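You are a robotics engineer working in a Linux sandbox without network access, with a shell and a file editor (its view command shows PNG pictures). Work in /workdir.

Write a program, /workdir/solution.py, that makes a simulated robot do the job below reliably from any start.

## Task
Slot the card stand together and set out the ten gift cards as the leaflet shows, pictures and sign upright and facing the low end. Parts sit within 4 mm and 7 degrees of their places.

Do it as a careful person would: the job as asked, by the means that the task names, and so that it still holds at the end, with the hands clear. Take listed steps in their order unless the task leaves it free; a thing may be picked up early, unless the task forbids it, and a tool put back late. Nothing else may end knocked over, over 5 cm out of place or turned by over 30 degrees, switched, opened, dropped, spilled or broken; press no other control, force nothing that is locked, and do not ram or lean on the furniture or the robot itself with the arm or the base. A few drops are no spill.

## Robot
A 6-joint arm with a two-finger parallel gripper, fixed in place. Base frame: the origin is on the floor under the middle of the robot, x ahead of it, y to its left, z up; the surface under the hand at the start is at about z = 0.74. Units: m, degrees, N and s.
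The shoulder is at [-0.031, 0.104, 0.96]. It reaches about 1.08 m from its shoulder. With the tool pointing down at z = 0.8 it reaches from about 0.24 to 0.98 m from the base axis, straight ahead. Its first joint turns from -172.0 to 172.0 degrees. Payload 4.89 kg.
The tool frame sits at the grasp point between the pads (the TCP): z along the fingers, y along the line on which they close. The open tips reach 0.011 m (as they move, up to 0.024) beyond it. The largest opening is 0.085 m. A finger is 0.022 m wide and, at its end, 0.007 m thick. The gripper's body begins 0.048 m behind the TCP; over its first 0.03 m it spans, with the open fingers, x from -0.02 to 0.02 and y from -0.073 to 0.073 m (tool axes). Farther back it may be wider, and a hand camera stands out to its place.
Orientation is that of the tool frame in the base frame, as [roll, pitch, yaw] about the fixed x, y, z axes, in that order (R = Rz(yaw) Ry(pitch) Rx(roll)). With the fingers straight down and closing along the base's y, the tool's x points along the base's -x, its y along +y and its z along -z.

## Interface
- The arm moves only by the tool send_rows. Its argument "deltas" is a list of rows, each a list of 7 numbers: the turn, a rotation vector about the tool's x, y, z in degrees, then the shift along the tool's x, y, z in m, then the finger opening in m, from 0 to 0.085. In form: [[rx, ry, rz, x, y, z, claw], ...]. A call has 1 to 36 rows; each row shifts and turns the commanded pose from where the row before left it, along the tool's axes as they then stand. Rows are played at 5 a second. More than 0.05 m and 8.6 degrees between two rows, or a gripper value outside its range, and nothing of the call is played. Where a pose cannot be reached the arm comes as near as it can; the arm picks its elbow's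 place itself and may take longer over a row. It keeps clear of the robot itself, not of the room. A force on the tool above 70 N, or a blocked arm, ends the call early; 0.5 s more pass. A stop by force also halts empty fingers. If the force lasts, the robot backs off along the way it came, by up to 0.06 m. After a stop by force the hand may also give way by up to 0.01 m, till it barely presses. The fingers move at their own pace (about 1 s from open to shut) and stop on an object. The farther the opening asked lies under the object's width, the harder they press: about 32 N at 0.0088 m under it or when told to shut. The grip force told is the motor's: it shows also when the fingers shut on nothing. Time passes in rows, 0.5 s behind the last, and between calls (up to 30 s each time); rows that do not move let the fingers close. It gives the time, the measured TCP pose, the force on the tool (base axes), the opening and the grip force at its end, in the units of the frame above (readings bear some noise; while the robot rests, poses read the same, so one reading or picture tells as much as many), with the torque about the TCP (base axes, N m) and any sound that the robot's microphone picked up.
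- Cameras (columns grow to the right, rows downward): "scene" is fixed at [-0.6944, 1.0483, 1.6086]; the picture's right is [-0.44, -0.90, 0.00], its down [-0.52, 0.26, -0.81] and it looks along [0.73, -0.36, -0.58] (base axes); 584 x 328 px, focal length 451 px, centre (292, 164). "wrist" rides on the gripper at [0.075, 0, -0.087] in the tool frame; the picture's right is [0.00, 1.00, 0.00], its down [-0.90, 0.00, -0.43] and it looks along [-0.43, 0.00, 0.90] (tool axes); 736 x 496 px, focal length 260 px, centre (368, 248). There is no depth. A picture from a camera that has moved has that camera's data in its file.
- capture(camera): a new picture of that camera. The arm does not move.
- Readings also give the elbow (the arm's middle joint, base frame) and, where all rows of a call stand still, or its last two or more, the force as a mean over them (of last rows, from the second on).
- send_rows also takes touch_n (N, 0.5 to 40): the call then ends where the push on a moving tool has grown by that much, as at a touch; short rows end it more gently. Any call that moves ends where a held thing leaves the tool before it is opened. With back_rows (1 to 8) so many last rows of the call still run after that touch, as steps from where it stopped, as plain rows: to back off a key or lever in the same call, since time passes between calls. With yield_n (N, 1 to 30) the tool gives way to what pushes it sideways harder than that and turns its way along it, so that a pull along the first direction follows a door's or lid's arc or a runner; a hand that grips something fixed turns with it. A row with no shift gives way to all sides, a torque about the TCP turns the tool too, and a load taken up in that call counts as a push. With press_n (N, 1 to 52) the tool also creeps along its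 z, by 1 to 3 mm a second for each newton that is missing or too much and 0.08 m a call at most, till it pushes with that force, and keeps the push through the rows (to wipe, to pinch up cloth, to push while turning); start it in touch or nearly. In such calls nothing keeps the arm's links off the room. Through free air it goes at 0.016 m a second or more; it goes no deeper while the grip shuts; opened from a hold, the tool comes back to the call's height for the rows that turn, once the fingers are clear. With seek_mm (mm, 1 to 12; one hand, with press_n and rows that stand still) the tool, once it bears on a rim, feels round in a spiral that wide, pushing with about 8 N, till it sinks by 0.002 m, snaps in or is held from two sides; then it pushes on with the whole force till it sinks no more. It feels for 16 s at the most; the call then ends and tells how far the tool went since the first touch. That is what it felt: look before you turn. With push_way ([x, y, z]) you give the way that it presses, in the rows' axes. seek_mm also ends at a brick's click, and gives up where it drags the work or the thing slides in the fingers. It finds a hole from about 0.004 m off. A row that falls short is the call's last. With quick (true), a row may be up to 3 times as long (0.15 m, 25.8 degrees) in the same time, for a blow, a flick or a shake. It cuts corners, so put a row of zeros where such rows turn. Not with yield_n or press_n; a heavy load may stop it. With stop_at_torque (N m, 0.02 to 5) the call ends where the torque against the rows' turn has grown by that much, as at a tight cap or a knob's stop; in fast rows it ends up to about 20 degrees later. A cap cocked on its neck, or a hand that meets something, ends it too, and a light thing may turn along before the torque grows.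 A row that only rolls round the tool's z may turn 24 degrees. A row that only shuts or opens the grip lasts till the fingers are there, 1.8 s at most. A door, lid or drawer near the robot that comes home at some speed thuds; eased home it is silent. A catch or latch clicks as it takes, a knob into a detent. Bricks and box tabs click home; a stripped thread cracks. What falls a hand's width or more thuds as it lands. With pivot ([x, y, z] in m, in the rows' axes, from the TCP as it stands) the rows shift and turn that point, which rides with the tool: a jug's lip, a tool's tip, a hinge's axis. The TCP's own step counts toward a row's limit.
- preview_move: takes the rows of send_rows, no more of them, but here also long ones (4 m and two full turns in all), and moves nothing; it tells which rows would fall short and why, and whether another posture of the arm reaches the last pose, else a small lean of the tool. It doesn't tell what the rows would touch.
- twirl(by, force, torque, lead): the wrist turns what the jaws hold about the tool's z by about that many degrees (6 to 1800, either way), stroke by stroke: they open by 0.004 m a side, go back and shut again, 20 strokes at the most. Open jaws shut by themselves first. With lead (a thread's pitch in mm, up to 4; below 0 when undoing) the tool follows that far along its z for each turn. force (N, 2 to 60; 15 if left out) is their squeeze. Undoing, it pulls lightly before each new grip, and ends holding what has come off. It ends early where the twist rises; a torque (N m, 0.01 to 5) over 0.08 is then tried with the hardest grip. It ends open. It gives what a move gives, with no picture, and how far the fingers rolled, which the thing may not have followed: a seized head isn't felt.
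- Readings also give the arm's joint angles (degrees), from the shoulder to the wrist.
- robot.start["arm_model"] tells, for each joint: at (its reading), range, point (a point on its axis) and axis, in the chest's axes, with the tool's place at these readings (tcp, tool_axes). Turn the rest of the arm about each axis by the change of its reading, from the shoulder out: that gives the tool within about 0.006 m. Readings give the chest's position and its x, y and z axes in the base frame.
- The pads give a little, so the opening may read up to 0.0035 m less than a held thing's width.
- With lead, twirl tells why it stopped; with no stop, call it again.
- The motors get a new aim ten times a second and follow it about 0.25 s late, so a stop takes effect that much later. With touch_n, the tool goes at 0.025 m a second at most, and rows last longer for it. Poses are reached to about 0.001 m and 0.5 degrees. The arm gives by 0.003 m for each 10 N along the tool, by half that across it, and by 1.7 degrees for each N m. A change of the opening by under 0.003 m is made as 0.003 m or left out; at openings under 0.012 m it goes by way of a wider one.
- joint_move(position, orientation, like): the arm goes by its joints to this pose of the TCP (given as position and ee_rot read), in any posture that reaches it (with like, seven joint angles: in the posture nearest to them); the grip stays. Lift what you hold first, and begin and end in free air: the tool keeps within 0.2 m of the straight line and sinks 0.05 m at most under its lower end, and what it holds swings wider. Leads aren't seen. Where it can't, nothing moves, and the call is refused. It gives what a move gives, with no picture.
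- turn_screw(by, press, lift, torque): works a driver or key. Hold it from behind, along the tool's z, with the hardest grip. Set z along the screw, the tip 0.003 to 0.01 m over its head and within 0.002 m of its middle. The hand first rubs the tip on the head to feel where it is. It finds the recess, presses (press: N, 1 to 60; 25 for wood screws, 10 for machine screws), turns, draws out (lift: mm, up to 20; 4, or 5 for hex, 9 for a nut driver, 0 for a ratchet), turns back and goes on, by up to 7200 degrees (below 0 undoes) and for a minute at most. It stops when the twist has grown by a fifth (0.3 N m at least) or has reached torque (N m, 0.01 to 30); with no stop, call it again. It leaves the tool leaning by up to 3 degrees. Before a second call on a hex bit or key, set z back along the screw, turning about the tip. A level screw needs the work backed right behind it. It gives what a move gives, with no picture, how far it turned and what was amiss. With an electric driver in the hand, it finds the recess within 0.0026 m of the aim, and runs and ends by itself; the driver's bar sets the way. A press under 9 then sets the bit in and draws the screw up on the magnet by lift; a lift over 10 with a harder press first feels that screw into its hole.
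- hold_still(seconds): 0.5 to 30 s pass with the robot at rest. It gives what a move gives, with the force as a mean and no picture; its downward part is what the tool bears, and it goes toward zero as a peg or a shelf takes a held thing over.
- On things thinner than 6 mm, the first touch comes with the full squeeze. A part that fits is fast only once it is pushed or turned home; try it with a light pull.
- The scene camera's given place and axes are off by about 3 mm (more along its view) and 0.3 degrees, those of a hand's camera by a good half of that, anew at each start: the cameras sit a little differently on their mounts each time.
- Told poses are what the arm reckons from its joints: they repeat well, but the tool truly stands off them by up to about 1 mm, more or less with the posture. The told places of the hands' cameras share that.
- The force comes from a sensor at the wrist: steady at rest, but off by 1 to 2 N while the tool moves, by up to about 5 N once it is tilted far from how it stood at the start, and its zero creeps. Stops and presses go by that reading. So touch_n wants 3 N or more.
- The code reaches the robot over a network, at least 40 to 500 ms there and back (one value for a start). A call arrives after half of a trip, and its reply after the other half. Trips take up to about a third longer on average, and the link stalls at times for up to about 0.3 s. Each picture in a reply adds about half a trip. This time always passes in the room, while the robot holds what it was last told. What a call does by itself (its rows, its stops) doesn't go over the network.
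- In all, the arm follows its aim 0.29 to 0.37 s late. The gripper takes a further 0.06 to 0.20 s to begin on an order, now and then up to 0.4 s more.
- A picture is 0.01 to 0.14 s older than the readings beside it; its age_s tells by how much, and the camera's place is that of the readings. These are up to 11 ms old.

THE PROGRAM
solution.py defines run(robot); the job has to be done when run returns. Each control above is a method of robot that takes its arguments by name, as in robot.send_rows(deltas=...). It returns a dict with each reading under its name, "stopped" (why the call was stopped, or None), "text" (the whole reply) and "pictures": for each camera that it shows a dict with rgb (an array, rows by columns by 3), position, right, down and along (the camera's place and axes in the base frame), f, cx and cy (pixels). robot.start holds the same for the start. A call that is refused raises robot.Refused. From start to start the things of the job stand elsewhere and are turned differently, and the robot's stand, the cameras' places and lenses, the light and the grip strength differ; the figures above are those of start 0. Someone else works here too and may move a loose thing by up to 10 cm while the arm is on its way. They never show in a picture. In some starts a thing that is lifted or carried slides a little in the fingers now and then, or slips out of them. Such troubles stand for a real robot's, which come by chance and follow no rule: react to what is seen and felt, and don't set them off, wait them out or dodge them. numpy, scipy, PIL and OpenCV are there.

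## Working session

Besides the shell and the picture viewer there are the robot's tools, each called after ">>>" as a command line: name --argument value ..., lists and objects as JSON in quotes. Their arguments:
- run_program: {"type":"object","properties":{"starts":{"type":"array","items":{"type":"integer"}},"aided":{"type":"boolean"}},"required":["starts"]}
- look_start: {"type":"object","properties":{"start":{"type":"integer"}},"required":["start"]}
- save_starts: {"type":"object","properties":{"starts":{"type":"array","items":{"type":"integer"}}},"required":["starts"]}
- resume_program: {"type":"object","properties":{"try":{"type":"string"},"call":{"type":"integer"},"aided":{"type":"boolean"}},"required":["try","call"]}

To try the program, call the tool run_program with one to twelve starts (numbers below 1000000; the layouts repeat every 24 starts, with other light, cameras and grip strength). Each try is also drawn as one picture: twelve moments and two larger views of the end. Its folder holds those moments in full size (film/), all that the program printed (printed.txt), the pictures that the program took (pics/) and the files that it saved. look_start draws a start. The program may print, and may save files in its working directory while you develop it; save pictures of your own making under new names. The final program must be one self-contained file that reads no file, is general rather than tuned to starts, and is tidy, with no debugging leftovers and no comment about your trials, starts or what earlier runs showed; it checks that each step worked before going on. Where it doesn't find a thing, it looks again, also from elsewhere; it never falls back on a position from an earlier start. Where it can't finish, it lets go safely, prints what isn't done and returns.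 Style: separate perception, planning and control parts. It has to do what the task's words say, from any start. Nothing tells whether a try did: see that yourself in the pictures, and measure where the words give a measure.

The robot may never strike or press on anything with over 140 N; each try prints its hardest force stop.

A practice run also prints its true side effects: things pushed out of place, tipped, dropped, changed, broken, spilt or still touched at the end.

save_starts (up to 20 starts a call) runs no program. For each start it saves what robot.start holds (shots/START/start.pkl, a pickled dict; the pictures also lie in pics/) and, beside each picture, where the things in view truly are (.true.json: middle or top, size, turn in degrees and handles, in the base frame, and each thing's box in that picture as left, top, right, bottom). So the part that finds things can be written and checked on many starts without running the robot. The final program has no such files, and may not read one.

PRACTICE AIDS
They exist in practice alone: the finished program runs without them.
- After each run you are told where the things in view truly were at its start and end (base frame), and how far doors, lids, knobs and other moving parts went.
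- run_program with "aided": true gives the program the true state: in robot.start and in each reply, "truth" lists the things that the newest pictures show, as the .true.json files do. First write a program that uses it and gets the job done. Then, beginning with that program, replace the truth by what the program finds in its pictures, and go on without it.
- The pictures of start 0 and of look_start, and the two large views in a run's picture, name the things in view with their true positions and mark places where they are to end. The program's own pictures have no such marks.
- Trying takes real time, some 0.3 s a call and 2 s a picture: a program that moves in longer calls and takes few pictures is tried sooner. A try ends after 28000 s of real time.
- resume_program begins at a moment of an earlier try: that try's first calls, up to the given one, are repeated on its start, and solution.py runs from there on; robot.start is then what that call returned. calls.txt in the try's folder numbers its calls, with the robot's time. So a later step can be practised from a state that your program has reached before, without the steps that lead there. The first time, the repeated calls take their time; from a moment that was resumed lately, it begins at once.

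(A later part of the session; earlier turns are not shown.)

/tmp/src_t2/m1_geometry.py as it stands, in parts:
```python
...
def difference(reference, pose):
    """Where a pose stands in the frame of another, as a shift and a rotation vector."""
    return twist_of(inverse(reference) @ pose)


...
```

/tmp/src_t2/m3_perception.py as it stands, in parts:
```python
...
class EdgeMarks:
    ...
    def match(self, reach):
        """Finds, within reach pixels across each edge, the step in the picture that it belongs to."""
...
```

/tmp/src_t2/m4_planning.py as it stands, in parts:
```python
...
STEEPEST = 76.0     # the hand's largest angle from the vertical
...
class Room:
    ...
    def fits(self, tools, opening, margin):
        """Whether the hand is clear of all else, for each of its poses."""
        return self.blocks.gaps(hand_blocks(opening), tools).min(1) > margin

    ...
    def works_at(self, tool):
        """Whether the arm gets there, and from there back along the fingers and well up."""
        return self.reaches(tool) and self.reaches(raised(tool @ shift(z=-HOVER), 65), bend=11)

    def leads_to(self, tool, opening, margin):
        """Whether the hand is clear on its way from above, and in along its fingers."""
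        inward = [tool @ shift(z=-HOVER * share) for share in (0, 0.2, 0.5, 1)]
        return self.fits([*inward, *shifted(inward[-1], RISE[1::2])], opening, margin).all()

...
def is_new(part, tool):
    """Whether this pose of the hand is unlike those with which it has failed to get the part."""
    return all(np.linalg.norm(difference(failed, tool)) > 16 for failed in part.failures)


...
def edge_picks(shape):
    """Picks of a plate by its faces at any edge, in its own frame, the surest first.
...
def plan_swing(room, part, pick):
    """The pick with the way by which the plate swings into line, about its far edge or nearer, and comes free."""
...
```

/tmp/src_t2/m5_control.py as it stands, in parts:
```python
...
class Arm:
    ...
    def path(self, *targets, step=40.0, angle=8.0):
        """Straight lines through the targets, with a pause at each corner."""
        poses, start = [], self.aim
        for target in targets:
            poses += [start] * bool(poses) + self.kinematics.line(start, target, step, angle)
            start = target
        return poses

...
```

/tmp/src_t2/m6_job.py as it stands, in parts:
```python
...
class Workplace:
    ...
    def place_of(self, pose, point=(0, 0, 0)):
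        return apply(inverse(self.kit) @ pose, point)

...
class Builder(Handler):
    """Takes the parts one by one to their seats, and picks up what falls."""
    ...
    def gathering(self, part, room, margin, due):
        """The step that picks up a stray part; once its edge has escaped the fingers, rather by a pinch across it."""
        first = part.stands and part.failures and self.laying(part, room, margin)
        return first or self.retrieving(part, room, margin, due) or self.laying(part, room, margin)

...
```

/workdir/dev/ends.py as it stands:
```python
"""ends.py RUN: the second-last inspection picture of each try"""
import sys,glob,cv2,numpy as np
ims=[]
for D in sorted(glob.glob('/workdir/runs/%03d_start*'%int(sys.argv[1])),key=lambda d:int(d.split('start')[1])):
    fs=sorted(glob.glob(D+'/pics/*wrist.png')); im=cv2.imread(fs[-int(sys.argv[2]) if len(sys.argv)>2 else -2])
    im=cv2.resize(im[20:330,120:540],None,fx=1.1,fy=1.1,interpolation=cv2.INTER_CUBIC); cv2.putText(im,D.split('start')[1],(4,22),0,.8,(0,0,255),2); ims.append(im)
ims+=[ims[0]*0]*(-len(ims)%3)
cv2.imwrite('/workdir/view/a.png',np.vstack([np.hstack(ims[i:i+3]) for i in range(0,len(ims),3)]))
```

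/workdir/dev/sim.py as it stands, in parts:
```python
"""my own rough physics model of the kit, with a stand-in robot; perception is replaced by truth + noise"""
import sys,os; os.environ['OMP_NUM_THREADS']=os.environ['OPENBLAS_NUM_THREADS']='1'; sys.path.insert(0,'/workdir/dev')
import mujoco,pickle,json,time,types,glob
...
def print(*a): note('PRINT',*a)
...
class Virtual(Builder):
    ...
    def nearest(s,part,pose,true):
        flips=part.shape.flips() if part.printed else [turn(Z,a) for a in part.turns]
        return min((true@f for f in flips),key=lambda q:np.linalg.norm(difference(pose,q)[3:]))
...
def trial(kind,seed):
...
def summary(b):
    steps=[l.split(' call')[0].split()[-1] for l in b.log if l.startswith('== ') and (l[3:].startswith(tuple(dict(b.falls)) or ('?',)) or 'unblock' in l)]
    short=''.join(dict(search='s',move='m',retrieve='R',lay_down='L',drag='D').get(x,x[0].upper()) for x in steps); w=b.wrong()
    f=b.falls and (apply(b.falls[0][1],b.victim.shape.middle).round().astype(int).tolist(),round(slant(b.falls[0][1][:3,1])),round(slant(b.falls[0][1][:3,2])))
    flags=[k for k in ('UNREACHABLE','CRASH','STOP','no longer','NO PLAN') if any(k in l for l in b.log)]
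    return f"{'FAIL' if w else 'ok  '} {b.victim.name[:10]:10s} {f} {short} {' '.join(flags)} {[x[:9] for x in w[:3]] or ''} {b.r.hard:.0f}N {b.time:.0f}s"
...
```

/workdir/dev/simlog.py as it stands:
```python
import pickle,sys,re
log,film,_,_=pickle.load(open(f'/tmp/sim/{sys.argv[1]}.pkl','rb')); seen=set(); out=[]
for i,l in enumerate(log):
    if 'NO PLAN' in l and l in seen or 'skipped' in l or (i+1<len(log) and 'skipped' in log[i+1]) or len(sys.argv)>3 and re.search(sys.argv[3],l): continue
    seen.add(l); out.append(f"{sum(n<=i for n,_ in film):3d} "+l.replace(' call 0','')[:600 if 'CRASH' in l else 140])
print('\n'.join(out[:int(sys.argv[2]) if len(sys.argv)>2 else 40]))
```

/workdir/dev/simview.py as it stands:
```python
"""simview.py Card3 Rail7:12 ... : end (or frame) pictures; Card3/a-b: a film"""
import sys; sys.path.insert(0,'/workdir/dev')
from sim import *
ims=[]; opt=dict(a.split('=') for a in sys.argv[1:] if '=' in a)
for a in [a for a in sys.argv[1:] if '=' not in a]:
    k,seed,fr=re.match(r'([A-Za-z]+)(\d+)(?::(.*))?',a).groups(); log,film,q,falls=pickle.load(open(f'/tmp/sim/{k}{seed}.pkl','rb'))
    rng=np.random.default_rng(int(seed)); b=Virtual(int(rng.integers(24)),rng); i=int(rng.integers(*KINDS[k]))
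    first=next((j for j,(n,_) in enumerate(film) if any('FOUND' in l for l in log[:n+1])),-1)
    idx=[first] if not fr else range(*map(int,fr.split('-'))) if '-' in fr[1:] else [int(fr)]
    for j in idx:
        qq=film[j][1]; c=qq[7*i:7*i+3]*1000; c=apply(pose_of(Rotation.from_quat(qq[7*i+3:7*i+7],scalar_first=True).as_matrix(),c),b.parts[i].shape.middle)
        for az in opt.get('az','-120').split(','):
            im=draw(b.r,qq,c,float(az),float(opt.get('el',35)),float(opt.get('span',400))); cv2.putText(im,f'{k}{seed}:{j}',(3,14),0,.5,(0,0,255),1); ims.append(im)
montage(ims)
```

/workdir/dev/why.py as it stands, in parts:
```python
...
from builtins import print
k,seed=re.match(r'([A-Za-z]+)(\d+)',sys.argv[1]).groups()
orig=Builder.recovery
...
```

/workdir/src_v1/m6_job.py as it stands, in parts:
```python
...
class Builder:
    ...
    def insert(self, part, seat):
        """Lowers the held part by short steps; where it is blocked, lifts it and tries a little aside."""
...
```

```bash
cd /workdir; python3 dev/simview.py Card11 Card65 Card127 Card157 Card162 Card173 Card18 Card95 Card112 Card123 Card145 Card52 az=-160 el=40 span=330; python3 dev/simlog.py Card145 22; python3 dev/simlog.py Card123 22
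```

```text
  0 == teal card move
  1    grasp [  0.   0. 101. 180.   0.   0.] 30.0 way [-0. -0. 18.] 1 False
  4    gripped 1.692866904728044 [ 0.  0. -0.]
  4       grip error [ 0.   0.  -0.   0.  -0.1 -0. ]
  5    lifted 1.6928818041197382
  5    SLIP at [-109.9  -83.9   70.8]
  6 PRINT teal card: it slipped out of the fingers
  8 == teal card search
  9    FOUND teal card [-95.8 -77.6  42.1] normal slant 90 up slant 0
  9 == teal card retrieve
  9    grasp [  0.   0.  87. 180.   0.   0.] 16.0 way [ 0.1  0.1 18. ] 1 True
 12    gripped 1.693774694495417 [0.3 0.3 0. ]
 12       grip error [ 0.1  0.   0.4  0.  -0.1 -0. ]
 13 PRINT teal card: it is caught
 15 == teal card search
 16    FOUND teal card [-95.5 -76.8  42.7] normal slant 91 up slant 1
 16 == teal card retrieve
 16    grasp [ -0.  -0.  87.   0. 180.   0.] 16.0 way [-0.1  0.3 18. ] 1 True
 19    gripped 1.6937527099564442 [-0.4 -0.5  0.1]
 19       grip error [-0.9 -0.  -0.1 -0.   0.7 -0. ]
 20 PRINT teal card: it is caught
 22 == teal card search
  0 == teal card move
  1    grasp [  0.   0. 101. 180.   0.   0.] 30.0 way [-0. -0. 18.] 1 False
  4    gripped 1.6928818041932943 [-0.  -0.  -0.1]
  4       grip error [ 0.1  0.  -0.  -0.  -0.  -0. ]
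  5    lifted 1.6928818041873968
  5    SLIP at [-38.7 -52.5  74.7]
  6 PRINT teal card: it slipped out of the fingers
  8 == teal card search
  9    FOUND teal card [ -22.7 -108.8   -3.6] normal slant 170 up slant 80
  9 == teal card drag
 11    touch True [ 0.   0.  -0.9  0.1 -0.1  0. ] 0.0 to [  0.4 -99.3  -1.7]
 12    dragged [-0.1  0.1 -0.4 -1.5  0.7 -0.2] [-1.9 -0.3  5.4]
 13 == teal card search
 14    FOUND teal card [  0.4 -99.1  -2.2] normal slant 168 up slant 78
 14 == teal card drag
 16    touch True [ 0.   0.  -0.7 -0.  -0.1  0. ] 0.0 to [ 50.4 -99.1  -1.8]
 17    dragged [-0.1 -0.  -0.2  0.3  0.6  0. ] [-1.5  0.1  4.7]
 18 == teal card search
 19    FOUND teal card [ 49.3 -99.7  -1.9] normal slant 168 up slant 79
 19 == teal card drag
 21    touch True [ 0.   0.  -0.4  0.   0.1  0. ] 0.0 to [ 24.3 -99.7  -1.8]
 22    dragged [ 0.1 -0.  -0.1 -0.1 -0.1  0.1] [ 0.2 -1.7  5.6]
```

View /workdir/view/a.png

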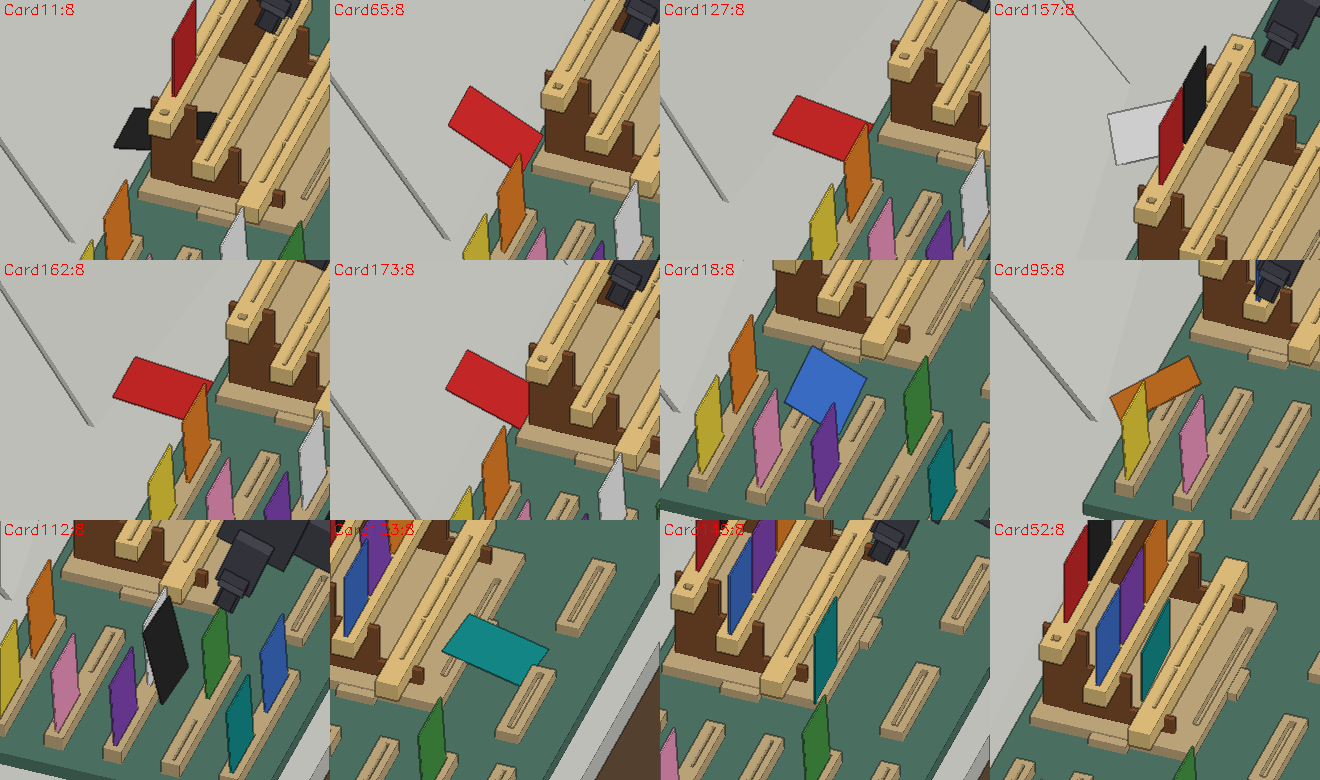

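```bash
cd /workdir; cat > /tmp/d123.py <<'E'
import sys; sys.path.insert(0,'/workdir/dev')
import sim; from sim import *
from builtins import print
k,seed=re.match(r'([A-Za-z]+)(\d+)',sys.argv[1]).groups()
orig=Builder.recovery; n=[0]; last=[None]
def count(room,p,pose,m):
    c=collections.Counter()
    for q in edge_picks(p.shape):
        t=pose@q.tool
        if -t[2,2]<np.cos(np.radians(STEEPEST)): continue
        why='fits' if not room.fits(t,q.opening,m)[0] else 'old' if not is_new(p,t) else 'leads' if not room.leads_to(t,q.opening,m) else 'reach' if not room.works_at(t) else 'swing' if not plan_swing(room,p,q._replace(start=pose,tool=t)) else 'OK'
        c[why]+=1
    return dict(c)
def rec(b,p,due):
    room=b.room(p)
    if last[0] is not None: print('  off from predicted',difference(last[0],b.nearest(p,last[0],p.pose)))
    print('now',b.place_of(p.pose,p.shape.middle),count(room,p,p.pose,1.5),'narrow',count(room,p,p.pose,.3), bool(b.gathering(p,room,.3,due)))
    r=orig(b,p,due); print(p.name,r and r.func.__name__)
    if r and r.func.__name__=='drag': last[0]=r.args[1]; print('  predicted',b.place_of(last[0],p.shape.middle),count(room,p,last[0],3.))
    n[0]+=1
    if n[0]>int(sys.argv[2]): sys.exit()
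    return r
Builder.recovery=rec
print(summary(trial(k,int(seed))))
E
python3 /tmp/d123.py Card123 3 & python3 /tmp/d123.py Card18 6 > /tmp/o18; wait; echo; cat /tmp/o18
```

```text
now [ -22.7 -108.8   -3.6] {'fits': 1130} narrow {'fits': 1130} False
teal card drag
  predicted [  0.4 -99.3  -1.7] {'fits': 1054}
  off from predicted [ 2.3  1.1  0.1  0.6 -2.9  0.5]
now [  0.4 -99.1  -2.2] {'fits': 1054} narrow {'fits': 1054} False
teal card drag
  predicted [ 50.4 -99.1  -1.8] {'fits': 1130}
  off from predicted [-0.9 -0.2 -0.6 -0.2 -0.3  0.6]
now [ 49.3 -99.7  -1.9] {'fits': 1054} narrow {'fits': 1054} False
teal card drag
  predicted [ 24.3 -99.7  -1.8] {'fits': 1130}
  off from predicted [-1.7  0.1  0.1  0.3  1.1  0.4]
now [ 23.4 -99.6  -1.6] {'fits': 1054} narrow {'fits': 1054} False
teal card drag
  predicted [ 48.4 -99.6  -1.9] {'fits': 1130}

now [-203.1   -8.3    4. ] {'fits': 1109, 'reach': 2, 'OK': 1} narrow {'fits': 1109, 'reach': 2, 'OK': 1} True
blue card retrieve
now [-203.2  -17.6    1.2] {'fits': 1163, 'old': 1} narrow {'fits': 1163, 'old': 1} False
blue card unblock
now [-203.1  -18.     0.7] {'fits': 1154, 'OK': 2, 'reach': 7, 'old': 1} narrow {'fits': 1144, 'reach': 17, 'OK': 2, 'old': 1} True
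blue card retrieve
now [-202.4  -17.     1.9] {'fits': 1144, 'old': 9, 'reach': 11} narrow {'fits': 1135, 'reach': 20, 'old': 9} False
blue card drag
  predicted [-220.8   -9.3    3.6] {'fits': 933, 'reach': 101, 'old': 14, 'OK': 2}
  off from predicted [-4.   0.7 -1.4  1.1  0.3  2.1]
now [-219.5  -12.8    2. ] {'fits': 1015, 'reach': 82, 'old': 14, 'OK': 1} narrow {'fits': 1009, 'reach': 88, 'old': 14, 'OK': 1} True
blue card retrieve
  off from predicted [-7.4 -1.2 -2.4  0.1 -0.5  4.6]
now [-218.5  -16.8    1.2] {'fits': 1074, 'old': 13, 'reach': 15} narrow {'fits': 1051, 'reach': 36, 'old': 15} False
blue card drag
  predicted [-183.5  -16.8   -0.1] {'fits': 1300, 'reach': 2}
  off from predicted [ 0.9 -1.3  2.5 -0.2 -0.1 -3.1]
now [-185.9  -16.4    1.3] {'fits': 1086, 'old': 14, 'reach': 2} narrow {'fits': 1079, 'reach': 9, 'old': 14} False
blue card drag
  predicted [-199.8  -10.7    1.5] {'fits': 1041, 'reach': 40, 'old': 21}
```

```bash
cd /workdir; python3 dev/strip.py; diff clean_025.py solution.py; cp solution.py clean_028.py; rm -rf src_v8; cp -r src src_v8
```

```text
unused: []
undefined: []
unused in slid {'pinch'}
unused in unblock {'part'}
2616 lines; over 125: []
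1496c1496
<     holders, rests = TOPPER_HOLDERS, ON_MAT
---
>     holders, rests = TOPPER_HOLDERS, [rest for rest in ON_MAT if rest[3] < 0]
1504a1505,1508
> 
>     def resting(self, attitude):
>         """Its wings point to the front, from where the arm has room to lean the hand over them."""
>         return super().resting(attitude) if attitude[0, 2] > 0.5 else None
```

>>> run_program --starts '[64,65,66,67,68,69,70,71,72,73,74,75]' --aided false

```text
start 64: the program ran to its end; ended at 715 s after 311 calls; force stops 0; side effects: none; picture: runs/028_start64/film.png
truly, at the start (base frame, m): stepped side middle [0.115, 0.564, 0.814], turned -135.0 degrees; stepped side middle [0.239, 0.44, 0.814], turned 45.0 degrees; three slot rail middle [0.432, 0.395, 0.765], turned 45.0 degrees; four slot rail middle [0.472, 0.356, 0.765], turned 45.0 degrees; socket rail middle [0.377, 0.409, 0.765], turned -138.0 degrees; pink gift card middle [0.06, 0.859, 0.802], turned -45.0 degrees; green gift card middle [0.043, 0.7, 0.802], turned -45.0 degrees; yellow gift card middle [0.104, 0.903, 0.802], turned -45.0 degrees; blue gift card middle [-0.001, 0.657, 0.802], turned -45.0 degrees; purple gift card middle [0.016, 0.815, 0.802], turned -45.0 degrees; orange gift card middle [0.174, 0.832, 0.802], turned -45.0 degrees; teal gift card middle [-0.072, 0.727, 0.802], turned -45.0 degrees; red gift card middle [0.131, 0.788, 0.802], turned -45.0 degrees; black gift card middle [-0.028, 0.771, 0.802], turned -45.0 degrees; white gift card middle [0.087, 0.744, 0.802], turned -45.0 degrees; stand sign middle [0.469, 0.271, 0.775], turned -135.0 degrees
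truly, at the end (base frame, m): stepped side middle [0.23, 0.695, 0.814], turned -45.0 degrees; stepped side middle [0.371, 0.554, 0.814], turned -45.0 degrees; three slot rail middle [0.266, 0.591, 0.785], turned 135.0 degrees; four slot rail middle [0.3, 0.624, 0.827], turned -45.0 degrees; socket rail middle [0.333, 0.657, 0.869], turned -45.0 degrees; pink gift card middle [0.22, 0.642, 0.826], turned -45.0 degrees; green gift card middle [0.269, 0.592, 0.826], turned -45.0 degrees; yellow gift card middle [0.317, 0.544, 0.826], turned -45.0 degrees; blue gift card middle [0.229, 0.699, 0.868], turned -45.0 degrees; purple gift card middle [0.278, 0.65, 0.868], turned -45.0 degrees; orange gift card middle [0.326, 0.601, 0.868], turned -45.0 degrees; teal gift card middle [0.374, 0.553, 0.868], turned -45.0 degrees; red gift card middle [0.287, 0.708, 0.91], turned -45.0 degrees; black gift card middle [0.336, 0.659, 0.91], turned -45.0 degrees; white gift card middle [0.384, 0.61, 0.91], turned -45.0 degrees; stand sign middle [0.24, 0.565, 0.775], turned -45.0 degrees
the stand is built and filled

start 65: the program ran to its end; ended at 756 s after 323 calls; force stops 0; side effects: none; picture: runs/028_start65/film.png
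truly, at the start (base frame, m): stepped side middle [0.48, 0.418, 0.814], turned -180.0 degrees; stepped side middle [0.48, 0.242, 0.814], turned 0.0 degrees; three slot rail middle [0.585, 0.074, 0.765], turned 0.0 degrees; four slot rail middle [0.585, 0.018, 0.765], turned 0.0 degrees; socket rail middle [0.51, 0.326, 0.765], turned 91.0 degrees; pink gift card middle [0.65, 0.665, 0.802], turned -90.0 degrees; green gift card middle [0.525, 0.565, 0.802], turned -90.0 degrees; yellow gift card middle [0.712, 0.665, 0.802], turned -90.0 degrees; blue gift card middle [0.464, 0.565, 0.802], turned -90.0 degrees; purple gift card middle [0.587, 0.665, 0.802], turned -90.0 degrees; orange gift card middle [0.712, 0.565, 0.802], turned -90.0 degrees; teal gift card middle [0.464, 0.665, 0.802], turned -90.0 degrees; red gift card middle [0.65, 0.565, 0.802], turned -90.0 degrees; black gift card middle [0.526, 0.665, 0.802], turned -90.0 degrees; white gift card middle [0.588, 0.565, 0.802], turned -90.0 degrees; stand sign middle [0.523, -0.04, 0.775], turned -180.0 degrees
truly, at the end (base frame, m): stepped side middle [0.654, 0.429, 0.814], turned -90.0 degrees; stepped side middle [0.654, 0.229, 0.814], turned -90.0 degrees; three slot rail middle [0.607, 0.329, 0.785], turned 90.0 degrees; four slot rail middle [0.653, 0.329, 0.827], turned -90.0 degrees; socket rail middle [0.701, 0.329, 0.869], turned 90.0 degrees; pink gift card middle [0.609, 0.397, 0.826], turned -90.0 degrees; green gift card middle [0.608, 0.329, 0.826], turned -90.0 degrees; yellow gift card middle [0.61, 0.259, 0.826], turned -90.0 degrees; blue gift card middle [0.655, 0.432, 0.868], turned -90.0 degrees; purple gift card middle [0.656, 0.363, 0.868], turned -90.0 degrees; orange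 gift card middle [0.656, 0.294, 0.868], turned -90.0 degrees; teal gift card middle [0.656, 0.226, 0.868], turned -90.0 degrees; red gift card middle [0.702, 0.398, 0.91], turned -90.0 degrees; black gift card middle [0.703, 0.33, 0.91], turned -90.0 degrees; white gift card middle [0.702, 0.26, 0.91], turned -90.0 degrees; stand sign middle [0.57, 0.33, 0.775], turned -90.0 degrees
the stand is built and filled

start 66: the program ran to its end; ended at 801 s after 337 calls; force stops 0; side effects: none; picture: runs/028_start66/film.png
truly, at the start (base frame, m): stepped side middle [0.115, 0.635, 0.814], turned -135.0 degrees; stepped side middle [0.239, 0.511, 0.814], turned 45.0 degrees; three slot rail middle [0.173, 0.526, 0.765], turned -47.0 degrees; four slot rail middle [0.472, 0.426, 0.765], turned 45.0 degrees; socket rail middle [0.392, 0.506, 0.765], turned 45.0 degrees; pink gift card middle [0.06, 0.93, 0.802], turned -45.0 degrees; green gift card middle [0.043, 0.771, 0.802], turned -45.0 degrees; yellow gift card middle [0.104, 0.973, 0.802], turned -45.0 degrees; blue gift card middle [-0.001, 0.727, 0.802], turned -45.0 degrees; purple gift card middle [0.016, 0.886, 0.802], turned -45.0 degrees; orange gift card middle [0.174, 0.903, 0.802], turned -45.0 degrees; teal gift card middle [-0.072, 0.798, 0.802], turned -45.0 degrees; red gift card middle [0.131, 0.859, 0.802], turned -45.0 degrees; black gift card middle [-0.028, 0.842, 0.802], turned -45.0 degrees; white gift card middle [0.087, 0.815, 0.802], turned -45.0 degrees; stand sign middle [0.469, 0.342, 0.775], turned -135.0 degrees
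truly, at the end (base frame, m): stepped side middle [0.229, 0.766, 0.814], turned -45.0 degrees; stepped side middle [0.371, 0.625, 0.814], turned -45.0 degrees; three slot rail middle [0.267, 0.662, 0.785], turned 135.0 degrees; four slot rail middle [0.3, 0.695, 0.827], turned 135.0 degrees; socket rail middle [0.333, 0.728, 0.869], turned 135.0 degrees; pink gift card middle [0.22, 0.712, 0.826], turned -45.0 degrees; green gift card middle [0.269, 0.664, 0.826], turned -45.0 degrees; yellow gift card middle [0.316, 0.615, 0.826], turned -45.0 degrees; blue gift card middle [0.228, 0.77, 0.868], turned -45.0 degrees; purple gift card middle [0.275, 0.72, 0.868], turned -45.0 degrees; orange gift card middle [0.325, 0.672, 0.868], turned -45.0 degrees; teal gift card middle [0.373, 0.624, 0.868], turned -45.0 degrees; red gift card middle [0.285, 0.778, 0.91], turned -45.0 degrees; black gift card middle [0.334, 0.731, 0.91], turned -45.0 degrees; white gift card middle [0.384, 0.681, 0.91], turned -45.0 degrees; stand sign middle [0.24, 0.636, 0.775], turned -45.0 degrees
the stand is built and filled

start 67: the program ran to its end; ended at 684 s after 310 calls; force stops 0; side effects: none; picture: runs/028_start67/film.png
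truly, at the start (base frame, m): stepped side middle [0.48, 0.368, 0.814], turned -180.0 degrees; stepped side middle [0.48, 0.192, 0.814], turned 0.0 degrees; three slot rail middle [0.585, 0.024, 0.765], turned 0.0 degrees; four slot rail middle [0.585, -0.032, 0.765], turned 0.0 degrees; socket rail middle [0.585, 0.08, 0.765], turned 0.0 degrees; pink gift card middle [0.65, 0.615, 0.802], turned -90.0 degrees; green gift card middle [0.526, 0.515, 0.802], turned -90.0 degrees; yellow gift card middle [0.712, 0.615, 0.802], turned -90.0 degrees; blue gift card middle [0.463, 0.515, 0.802], turned -90.0 degrees; purple gift card middle [0.588, 0.615, 0.802], turned -90.0 degrees; orange gift card middle [0.712, 0.515, 0.802], turned -90.0 degrees; teal gift card middle [0.464, 0.615, 0.802], turned -90.0 degrees; red gift card middle [0.65, 0.515, 0.802], turned -90.0 degrees; black gift card middle [0.525, 0.615, 0.802], turned -90.0 degrees; white gift card middle [0.588, 0.515, 0.802], turned -90.0 degrees; stand sign middle [0.523, -0.09, 0.775], turned -180.0 degrees
truly, at the end (base frame, m): stepped side middle [0.654, 0.379, 0.814], turned -90.0 degrees; stepped side middle [0.654, 0.179, 0.814], turned -90.0 degrees; three slot rail middle [0.608, 0.279, 0.785], turned 90.0 degrees; four slot rail middle [0.655, 0.279, 0.827], turned -90.0 degrees; socket rail middle [0.702, 0.279, 0.869], turned 90.0 degrees; pink gift card middle [0.609, 0.349, 0.826], turned -90.0 degrees; green gift card middle [0.609, 0.279, 0.826], turned -90.0 degrees; yellow gift card middle [0.609, 0.21, 0.826], turned -90.0 degrees; blue gift card middle [0.656, 0.382, 0.868], turned -90.0 degrees; purple gift card middle [0.656, 0.314, 0.868], turned -90.0 degrees; orange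 gift card middle [0.656, 0.244, 0.868], turned -90.0 degrees; teal gift card middle [0.656, 0.176, 0.868], turned -90.0 degrees; red gift card middle [0.703, 0.348, 0.91], turned -90.0 degrees; black gift card middle [0.703, 0.279, 0.91], turned -90.0 degrees; white gift card middle [0.704, 0.21, 0.91], turned -90.0 degrees; stand sign middle [0.57, 0.28, 0.775], turned -90.0 degrees
the stand is built and filled

start 68: the program ran to its end; ended at 866 s after 377 calls; force stops 0; side effects: none; picture: runs/028_start68/film.png
truly, at the start (base frame, m): stepped side middle [0.53, 0.418, 0.814], turned -180.0 degrees; stepped side middle [0.53, 0.242, 0.814], turned 0.0 degrees; three slot rail middle [0.635, 0.074, 0.765], turned 0.0 degrees; four slot rail middle [0.635, 0.018, 0.765], turned 0.0 degrees; socket rail middle [0.635, 0.13, 0.765], turned 0.0 degrees; pink gift card middle [0.699, 0.665, 0.802], turned -90.0 degrees; green gift card middle [0.575, 0.565, 0.802], turned -90.0 degrees; yellow gift card middle [0.761, 0.665, 0.802], turned -90.0 degrees; blue gift card middle [0.513, 0.565, 0.802], turned -90.0 degrees; purple gift card middle [0.637, 0.665, 0.802], turned -90.0 degrees; orange gift card middle [0.761, 0.565, 0.802], turned -90.0 degrees; teal gift card middle [0.513, 0.665, 0.802], turned -90.0 degrees; red gift card middle [0.699, 0.565, 0.802], turned -90.0 degrees; black gift card middle [0.575, 0.665, 0.802], turned -90.0 degrees; white gift card middle [0.637, 0.565, 0.802], turned -90.0 degrees; stand sign middle [0.573, -0.04, 0.775], turned -180.0 degrees
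truly, at the end (base frame, m): stepped side middle [0.704, 0.43, 0.814], turned -90.0 degrees; stepped side middle [0.704, 0.23, 0.814], turned -90.0 degrees; three slot rail middle [0.657, 0.33, 0.785], turned 90.0 degrees; four slot rail middle [0.704, 0.33, 0.827], turned 90.0 degrees; socket rail middle [0.75, 0.33, 0.869], turned 90.0 degrees; pink gift card middle [0.658, 0.399, 0.826], turned -90.0 degrees; green gift card middle [0.658, 0.33, 0.826], turned -90.0 degrees; yellow gift card middle [0.658, 0.261, 0.826], turned -90.0 degrees; blue gift card middle [0.704, 0.434, 0.868], turned -90.0 degrees; purple gift card middle [0.706, 0.365, 0.868], turned -90.0 degrees; orange gift card middle [0.706, 0.296, 0.868], turned -90.0 degrees; teal gift card middle [0.707, 0.225, 0.868], turned -90.0 degrees; red gift card middle [0.75, 0.399, 0.91], turned -90.0 degrees; black gift card middle [0.753, 0.329, 0.91], turned -90.0 degrees; white gift card middle [0.753, 0.262, 0.91], turned -90.0 degrees; stand sign middle [0.619, 0.33, 0.775], turned -90.0 degrees
the stand is built and filled

start 69: the program ran to its end; ended at 883 s after 338 calls; force stops 0; side effects: none; picture: runs/028_start69/film.png
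truly, at the start (base frame, m): stepped side middle [0.115, 0.635, 0.814], turned -135.0 degrees; stepped side middle [0.239, 0.511, 0.814], turned 45.0 degrees; three slot rail middle [0.432, 0.466, 0.765], turned 45.0 degrees; four slot rail middle [0.472, 0.426, 0.765], turned 45.0 degrees; socket rail middle [0.392, 0.506, 0.765], turned 45.0 degrees; pink gift card middle [0.06, 0.93, 0.802], turned -45.0 degrees; green gift card middle [0.043, 0.771, 0.802], turned -45.0 degrees; yellow gift card middle [0.104, 0.973, 0.802], turned -45.0 degrees; blue gift card middle [-0.001, 0.727, 0.802], turned -45.0 degrees; purple gift card middle [0.016, 0.886, 0.802], turned -45.0 degrees; orange gift card middle [0.174, 0.903, 0.802], turned -45.0 degrees; teal gift card middle [-0.072, 0.798, 0.802], turned -45.0 degrees; red gift card middle [0.131, 0.859, 0.802], turned -45.0 degrees; black gift card middle [-0.028, 0.842, 0.802], turned -45.0 degrees; white gift card middle [0.087, 0.815, 0.802], turned -45.0 degrees; stand sign middle [0.469, 0.342, 0.775], turned -135.0 degrees
truly, at the end (base frame, m): stepped side middle [0.229, 0.766, 0.814], turned -45.0 degrees; stepped side middle [0.371, 0.625, 0.814], turned -45.0 degrees; three slot rail middle [0.268, 0.662, 0.785], turned 135.0 degrees; four slot rail middle [0.301, 0.695, 0.827], turned 135.0 degrees; socket rail middle [0.334, 0.728, 0.869], turned 135.0 degrees; pink gift card middle [0.22, 0.712, 0.826], turned -45.0 degrees; green gift card middle [0.269, 0.663, 0.826], turned -45.0 degrees; yellow gift card middle [0.318, 0.614, 0.826], turned -45.0 degrees; blue gift card middle [0.228, 0.769, 0.868], turned -45.0 degrees; purple gift card middle [0.277, 0.721, 0.868], turned -45.0 degrees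; orange gift card middle [0.327, 0.672, 0.868], turned -45.0 degrees; teal gift card middle [0.375, 0.624, 0.868], turned -45.0 degrees; red gift card middle [0.286, 0.778, 0.91], turned -45.0 degrees; black gift card middle [0.335, 0.729, 0.91], turned -45.0 degrees; white gift card middle [0.384, 0.681, 0.91], turned -45.0 degrees; stand sign middle [0.24, 0.636, 0.775], turned -45.0 degrees
the stand is built and filled

start 70: the program ran to its end; ended at 729 s after 309 calls; force stops 0; side effects: none; picture: runs/028_start70/film.png
truly, at the start (base frame, m): stepped side middle [0.115, 0.564, 0.814], turned -135.0 degrees; stepped side middle [0.239, 0.44, 0.814], turned 45.0 degrees; three slot rail middle [0.432, 0.395, 0.765], turned 45.0 degrees; four slot rail middle [0.472, 0.356, 0.765], turned 45.0 degrees; socket rail middle [0.37, 0.405, 0.765], turned -140.0 degrees; pink gift card middle [0.06, 0.859, 0.802], turned -45.0 degrees; green gift card middle [0.043, 0.7, 0.802], turned -45.0 degrees; yellow gift card middle [0.104, 0.903, 0.802], turned -45.0 degrees; blue gift card middle [-0.001, 0.657, 0.802], turned -45.0 degrees; purple gift card middle [0.016, 0.815, 0.802], turned -45.0 degrees; orange gift card middle [0.174, 0.832, 0.802], turned -45.0 degrees; teal gift card middle [-0.072, 0.727, 0.802], turned -45.0 degrees; red gift card middle [0.131, 0.788, 0.802], turned -45.0 degrees; black gift card middle [-0.028, 0.771, 0.802], turned -45.0 degrees; white gift card middle [0.087, 0.744, 0.802], turned -45.0 degrees; stand sign middle [0.469, 0.271, 0.775], turned -135.0 degrees
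truly, at the end (base frame, m): stepped side middle [0.23, 0.696, 0.814], turned -45.0 degrees; stepped side middle [0.371, 0.554, 0.814], turned -45.0 degrees; three slot rail middle [0.268, 0.592, 0.785], turned 135.0 degrees; four slot rail middle [0.301, 0.625, 0.827], turned -45.0 degrees; socket rail middle [0.334, 0.658, 0.869], turned -45.0 degrees; pink gift card middle [0.221, 0.641, 0.826], turned -45.0 degrees; green gift card middle [0.27, 0.593, 0.826], turned -45.0 degrees; yellow gift card middle [0.318, 0.543, 0.826], turned -45.0 degrees; blue gift card middle [0.229, 0.699, 0.868], turned -45.0 degrees; purple gift card middle [0.278, 0.65, 0.868], turned -45.0 degrees; orange gift card middle [0.327, 0.601, 0.868], turned -45.0 degrees; teal gift card middle [0.375, 0.553, 0.868], turned -45.0 degrees; red gift card middle [0.287, 0.709, 0.91], turned -45.0 degrees; black gift card middle [0.335, 0.66, 0.91], turned -45.0 degrees; white gift card middle [0.384, 0.61, 0.91], turned -45.0 degrees; stand sign middle [0.24, 0.566, 0.775], turned -45.0 degrees
the stand is built and filled

start 71: the program ran to its end; ended at 1144 s after 422 calls; force stops 0; side effects: none; picture: runs/028_start71/film.png
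truly, at the start (base frame, m): stepped side middle [0.15, 0.6, 0.814], turned -135.0 degrees; stepped side middle [0.274, 0.475, 0.814], turned 45.0 degrees; three slot rail middle [0.467, 0.431, 0.765], turned 45.0 degrees; four slot rail middle [0.507, 0.391, 0.765], turned 45.0 degrees; socket rail middle [0.428, 0.47, 0.765], turned 45.0 degrees; pink gift card middle [0.095, 0.894, 0.802], turned -45.0 degrees; green gift card middle [0.078, 0.736, 0.802], turned -45.0 degrees; yellow gift card middle [0.139, 0.938, 0.802], turned -45.0 degrees; blue gift card middle [0.034, 0.692, 0.802], turned -45.0 degrees; purple gift card middle [0.051, 0.85, 0.802], turned -45.0 degrees; orange gift card middle [0.21, 0.867, 0.802], turned -45.0 degrees; teal gift card middle [-0.036, 0.763, 0.802], turned -45.0 degrees; red gift card middle [0.166, 0.823, 0.802], turned -45.0 degrees; black gift card middle [0.007, 0.806, 0.802], turned -45.0 degrees; white gift card middle [0.122, 0.78, 0.802], turned -45.0 degrees; stand sign middle [0.504, 0.306, 0.775], turned -135.0 degrees
truly, at the end (base frame, m): stepped side middle [0.265, 0.731, 0.814], turned -45.0 degrees; stepped side middle [0.406, 0.589, 0.814], turned -45.0 degrees; three slot rail middle [0.302, 0.626, 0.785], turned 135.0 degrees; four slot rail middle [0.336, 0.659, 0.827], turned -45.0 degrees; socket rail middle [0.369, 0.693, 0.869], turned 135.0 degrees; pink gift card middle [0.254, 0.677, 0.826], turned -45.0 degrees; green gift card middle [0.304, 0.628, 0.826], turned -45.0 degrees; yellow gift card middle [0.352, 0.578, 0.826], turned -45.0 degrees; blue gift card middle [0.265, 0.735, 0.868], turned -45.0 degrees; purple gift card middle [0.313, 0.685, 0.868], turned -45.0 degrees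; orange gift card middle [0.361, 0.636, 0.868], turned -45.0 degrees; teal gift card middle [0.41, 0.588, 0.868], turned -45.0 degrees; red gift card middle [0.322, 0.744, 0.91], turned -45.0 degrees; black gift card middle [0.37, 0.695, 0.91], turned -45.0 degrees; white gift card middle [0.419, 0.646, 0.91], turned -45.0 degrees; stand sign middle [0.275, 0.601, 0.775], turned -45.0 degrees
blue card: it slipped out of the fingers
left butterfly: it slipped out of the fingers
left butterfly: it slipped out of the fingers
left butterfly: it slipped out of the fingers
the stand is built and filled

start 72: the program ran to its end; ended at 784 s after 327 calls; force stops 0; side effects: none; picture: runs/028_start72/film.png
truly, at the start (base frame, m): stepped side middle [0.15, 0.6, 0.814], turned -135.0 degrees; stepped side middle [0.274, 0.475, 0.814], turned 45.0 degrees; three slot rail middle [0.467, 0.431, 0.765], turned 45.0 degrees; four slot rail middle [0.507, 0.391, 0.765], turned 45.0 degrees; socket rail middle [0.428, 0.47, 0.765], turned 45.0 degrees; pink gift card middle [0.095, 0.894, 0.802], turned -45.0 degrees; green gift card middle [0.078, 0.736, 0.802], turned -45.0 degrees; yellow gift card middle [0.139, 0.938, 0.802], turned -45.0 degrees; blue gift card middle [0.034, 0.692, 0.802], turned -45.0 degrees; purple gift card middle [0.051, 0.85, 0.802], turned -45.0 degrees; orange gift card middle [0.21, 0.867, 0.802], turned -45.0 degrees; teal gift card middle [-0.036, 0.763, 0.802], turned -45.0 degrees; red gift card middle [0.166, 0.823, 0.802], turned -45.0 degrees; black gift card middle [0.007, 0.806, 0.802], turned -45.0 degrees; white gift card middle [0.122, 0.78, 0.802], turned -45.0 degrees; stand sign middle [0.504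, 0.306, 0.775], turned -135.0 degrees
truly, at the end (base frame, m): stepped side middle [0.265, 0.731, 0.814], turned -45.0 degrees; stepped side middle [0.407, 0.589, 0.814], turned -45.0 degrees; three slot rail middle [0.303, 0.627, 0.785], turned 135.0 degrees; four slot rail middle [0.337, 0.66, 0.827], turned -45.0 degrees; socket rail middle [0.369, 0.693, 0.869], turned 135.0 degrees; pink gift card middle [0.255, 0.677, 0.826], turned -45.0 degrees; green gift card middle [0.304, 0.628, 0.826], turned -45.0 degrees; yellow gift card middle [0.353, 0.579, 0.826], turned -45.0 degrees; blue gift card middle [0.264, 0.734, 0.868], turned -45.0 degrees; purple gift card middle [0.314, 0.686, 0.868], turned -45.0 degrees; orange gift card middle [0.363, 0.637, 0.868], turned -45.0 degrees; teal gift card middle [0.411, 0.588, 0.868], turned -45.0 degrees; red gift card middle [0.323, 0.743, 0.91], turned -45.0 degrees; black gift card middle [0.371, 0.694, 0.91], turned -45.0 degrees; white gift card middle [0.42, 0.646, 0.91], turned -45.0 degrees; stand sign middle [0.276, 0.601, 0.775], turned -45.0 degrees
the stand is built and filled

start 73: the program ran to its end; ended at 706 s after 318 calls; force stops 0; side effects: none; picture: runs/028_start73/film.png
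truly, at the start (base frame, m): stepped side middle [0.221, 0.6, 0.814], turned -135.0 degrees; stepped side middle [0.345, 0.475, 0.814], turned 45.0 degrees; three slot rail middle [0.538, 0.431, 0.765], turned 45.0 degrees; four slot rail middle [0.578, 0.391, 0.765], turned 45.0 degrees; socket rail middle [0.499, 0.47, 0.765], turned 45.0 degrees; pink gift card middle [0.166, 0.894, 0.802], turned -45.0 degrees; green gift card middle [0.149, 0.736, 0.802], turned -45.0 degrees; yellow gift card middle [0.21, 0.938, 0.802], turned -45.0 degrees; blue gift card middle [0.105, 0.692, 0.802], turned -45.0 degrees; purple gift card middle [0.122, 0.85, 0.802], turned -45.0 degrees; orange gift card middle [0.28, 0.867, 0.802], turned -45.0 degrees; teal gift card middle [0.034, 0.763, 0.802], turned -45.0 degrees; red gift card middle [0.237, 0.823, 0.802], turned -45.0 degrees; black gift card middle [0.078, 0.806, 0.802], turned -45.0 degrees; white gift card middle [0.193, 0.78, 0.802], turned -45.0 degrees; stand sign middle [0.575, 0.306, 0.775], turned -135.0 degrees
truly, at the end (base frame, m): stepped side middle [0.336, 0.731, 0.814], turned -45.0 degrees; stepped side middle [0.478, 0.589, 0.814], turned -45.0 degrees; three slot rail middle [0.374, 0.627, 0.785], turned -45.0 degrees; four slot rail middle [0.407, 0.661, 0.827], turned -45.0 degrees; socket rail middle [0.441, 0.693, 0.869], turned 135.0 degrees; pink gift card middle [0.327, 0.676, 0.826], turned -45.0 degrees; green gift card middle [0.376, 0.628, 0.826], turned -45.0 degrees; yellow gift card middle [0.425, 0.579, 0.826], turned -45.0 degrees; blue gift card middle [0.334, 0.735, 0.868], turned -45.0 degrees; purple gift card middle [0.383, 0.686, 0.868], turned -45.0 degrees;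 orange gift card middle [0.431, 0.638, 0.868], turned -45.0 degrees; teal gift card middle [0.481, 0.589, 0.868], turned -45.0 degrees; red gift card middle [0.394, 0.743, 0.91], turned -45.0 degrees; black gift card middle [0.442, 0.695, 0.91], turned -45.0 degrees; white gift card middle [0.491, 0.646, 0.91], turned -45.0 degrees; stand sign middle [0.347, 0.6, 0.775], turned -45.0 degrees
the stand is built and filled

start 74: the program ran to its end; ended at 925 s after 381 calls; force stops 0; side effects: none; picture: runs/028_start74/film.png
truly, at the start (base frame, m): stepped side middle [0.185, 0.564, 0.814], turned -135.0 degrees; stepped side middle [0.31, 0.44, 0.814], turned 45.0 degrees; three slot rail middle [0.503, 0.395, 0.765], turned 45.0 degrees; four slot rail middle [0.542, 0.356, 0.765], turned 45.0 degrees; socket rail middle [0.463, 0.435, 0.765], turned 45.0 degrees; pink gift card middle [0.131, 0.859, 0.802], turned -45.0 degrees; green gift card middle [0.114, 0.7, 0.802], turned -45.0 degrees; yellow gift card middle [0.174, 0.903, 0.802], turned -45.0 degrees; blue gift card middle [0.07, 0.656, 0.802], turned -45.0 degrees; purple gift card middle [0.087, 0.815, 0.802], turned -45.0 degrees; orange gift card middle [0.245, 0.832, 0.802], turned -45.0 degrees; teal gift card middle [-0.001, 0.727, 0.802], turned -45.0 degrees; red gift card middle [0.201, 0.788, 0.802], turned -45.0 degrees; black gift card middle [0.043, 0.771, 0.802], turned -45.0 degrees; white gift card middle [0.157, 0.744, 0.802], turned -45.0 degrees; stand sign middle [0.54, 0.271, 0.775], turned -135.0 degrees
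truly, at the end (base frame, m): stepped side middle [0.3, 0.695, 0.814], turned -45.0 degrees; stepped side middle [0.442, 0.554, 0.814], turned -45.0 degrees; three slot rail middle [0.338, 0.591, 0.785], turned -45.0 degrees; four slot rail middle [0.371, 0.624, 0.827], turned -45.0 degrees; socket rail middle [0.404, 0.657, 0.869], turned 135.0 degrees; pink gift card middle [0.291, 0.641, 0.826], turned -45.0 degrees; green gift card middle [0.339, 0.592, 0.826], turned -45.0 degrees; yellow gift card middle [0.387, 0.543, 0.826], turned -45.0 degrees; blue gift card middle [0.299, 0.698, 0.868], turned -45.0 degrees; purple gift card middle [0.349, 0.65, 0.868], turned -45.0 degrees; orange gift card middle [0.396, 0.6, 0.868], turned -45.0 degrees; teal gift card middle [0.445, 0.553, 0.868], turned -45.0 degrees; red gift card middle [0.357, 0.707, 0.91], turned -45.0 degrees; black gift card middle [0.405, 0.659, 0.91], turned -45.0 degrees; white gift card middle [0.455, 0.61, 0.91], turned -45.0 degrees; stand sign middle [0.311, 0.565, 0.775], turned -45.0 degrees
left side: it slipped out of the fingers
the stand is built and filled

start 75: the program ran to its end; ended at 825 s after 347 calls; force stops 0; side effects: none; picture: runs/028_start75/film.png
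truly, at the start (base frame, m): stepped side middle [0.291, 0.6, 0.814], turned -135.0 degrees; stepped side middle [0.416, 0.475, 0.814], turned 45.0 degrees; three slot rail middle [0.609, 0.431, 0.765], turned 45.0 degrees; four slot rail middle [0.648, 0.391, 0.765], turned 45.0 degrees; socket rail middle [0.569, 0.47, 0.765], turned 45.0 degrees; pink gift card middle [0.237, 0.894, 0.802], turned -45.0 degrees; green gift card middle [0.22, 0.736, 0.802], turned -45.0 degrees; yellow gift card middle [0.28, 0.938, 0.802], turned -45.0 degrees; blue gift card middle [0.176, 0.692, 0.802], turned -45.0 degrees; purple gift card middle [0.193, 0.85, 0.802], turned -45.0 degrees; orange gift card middle [0.351, 0.867, 0.802], turned -45.0 degrees; teal gift card middle [0.105, 0.763, 0.802], turned -45.0 degrees; red gift card middle [0.307, 0.823, 0.802], turned -45.0 degrees; black gift card middle [0.149, 0.806, 0.802], turned -45.0 degrees; white gift card middle [0.263, 0.78, 0.802], turned -45.0 degrees; stand sign middle [0.646, 0.306, 0.775], turned -135.0 degrees
truly, at the end (base frame, m): stepped side middle [0.406, 0.73, 0.814], turned -45.0 degrees; stepped side middle [0.548, 0.589, 0.814], turned -45.0 degrees; three slot rail middle [0.444, 0.626, 0.785], turned -45.0 degrees; four slot rail middle [0.478, 0.659, 0.827], turned 135.0 degrees; socket rail middle [0.51, 0.693, 0.869], turned -45.0 degrees; pink gift card middle [0.396, 0.676, 0.826], turned -45.0 degrees; green gift card middle [0.445, 0.627, 0.826], turned -45.0 degrees; yellow gift card middle [0.495, 0.578, 0.826], turned -45.0 degrees; blue gift card middle [0.406, 0.734, 0.868], turned -45.0 degrees; purple gift card middle [0.454, 0.685, 0.868], turned -45.0 degrees; orange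 gift card middle [0.503, 0.636, 0.868], turned -45.0 degrees; teal gift card middle [0.552, 0.588, 0.868], turned -45.0 degrees; red gift card middle [0.463, 0.743, 0.91], turned -45.0 degrees; black gift card middle [0.511, 0.694, 0.91], turned -45.0 degrees; white gift card middle [0.561, 0.646, 0.91], turned -45.0 degrees; stand sign middle [0.418, 0.6, 0.775], turned -45.0 degrees
four slot rail: the fingers met something on their way to it
the stand is built and filled
```

```bash
cd /workdir; cmp solution.py clean_028.py && echo "solution.py is the file that was run"; cmp solution.py runs/028_start64/solution.py && echo same as in run; python3 - <<'E'
import glob,cv2,numpy as np
ims=[]
for D in sorted(glob.glob('/workdir/runs/028_start*'),key=lambda d:int(d.split('start')[1])):
    im=cv2.imread(sorted(glob.glob(D+'/pics/*wrist.png'))[-1])[110:380,110:630].copy()
    cv2.putText(im,D.split('start')[1],(4,22),0,.8,(0,0,255),2); ims.append(im)
cv2.imwrite('/workdir/view/a.png',np.vstack([np.hstack(ims[i:i+3]) for i in range(0,len(ims),3)]))
E
python3 dev/ends.py 28 2 >/dev/null 2>&1; cp view/a.png view/b.png; python3 - <<'E'
import glob,cv2,numpy as np
ims=[]
for D in sorted(glob.glob('/workdir/runs/028_start*'),key=lambda d:int(d.split('start')[1])):
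    im=cv2.imread(sorted(glob.glob(D+'/pics/*wrist.png'))[-1])[110:380,110:630].copy()
    cv2.putText(im,D.split('start')[1],(4,22),0,.8,(0,0,255),2); ims.append(im)
cv2.imwrite('/workdir/view/a.png',np.vstack([np.hstack(ims[i:i+3]) for i in range(0,len(ims),3)]))
E
ls runs/028_start64; grep -c . runs/028_start*/printed.txt
```

```text
solution.py is the file that was run
same as in run
calls.txt
film
film.png
pics
printed.txt
solution.py
runs/028_start64/printed.txt:1
runs/028_start65/printed.txt:1
runs/028_start66/printed.txt:1
runs/028_start67/printed.txt:1
runs/028_start68/printed.txt:1
runs/028_start69/printed.txt:1
runs/028_start70/printed.txt:1
runs/028_start71/printed.txt:5
runs/028_start72/printed.txt:1
runs/028_start73/printed.txt:1
runs/028_start74/printed.txt:2
runs/028_start75/printed.txt:2
```

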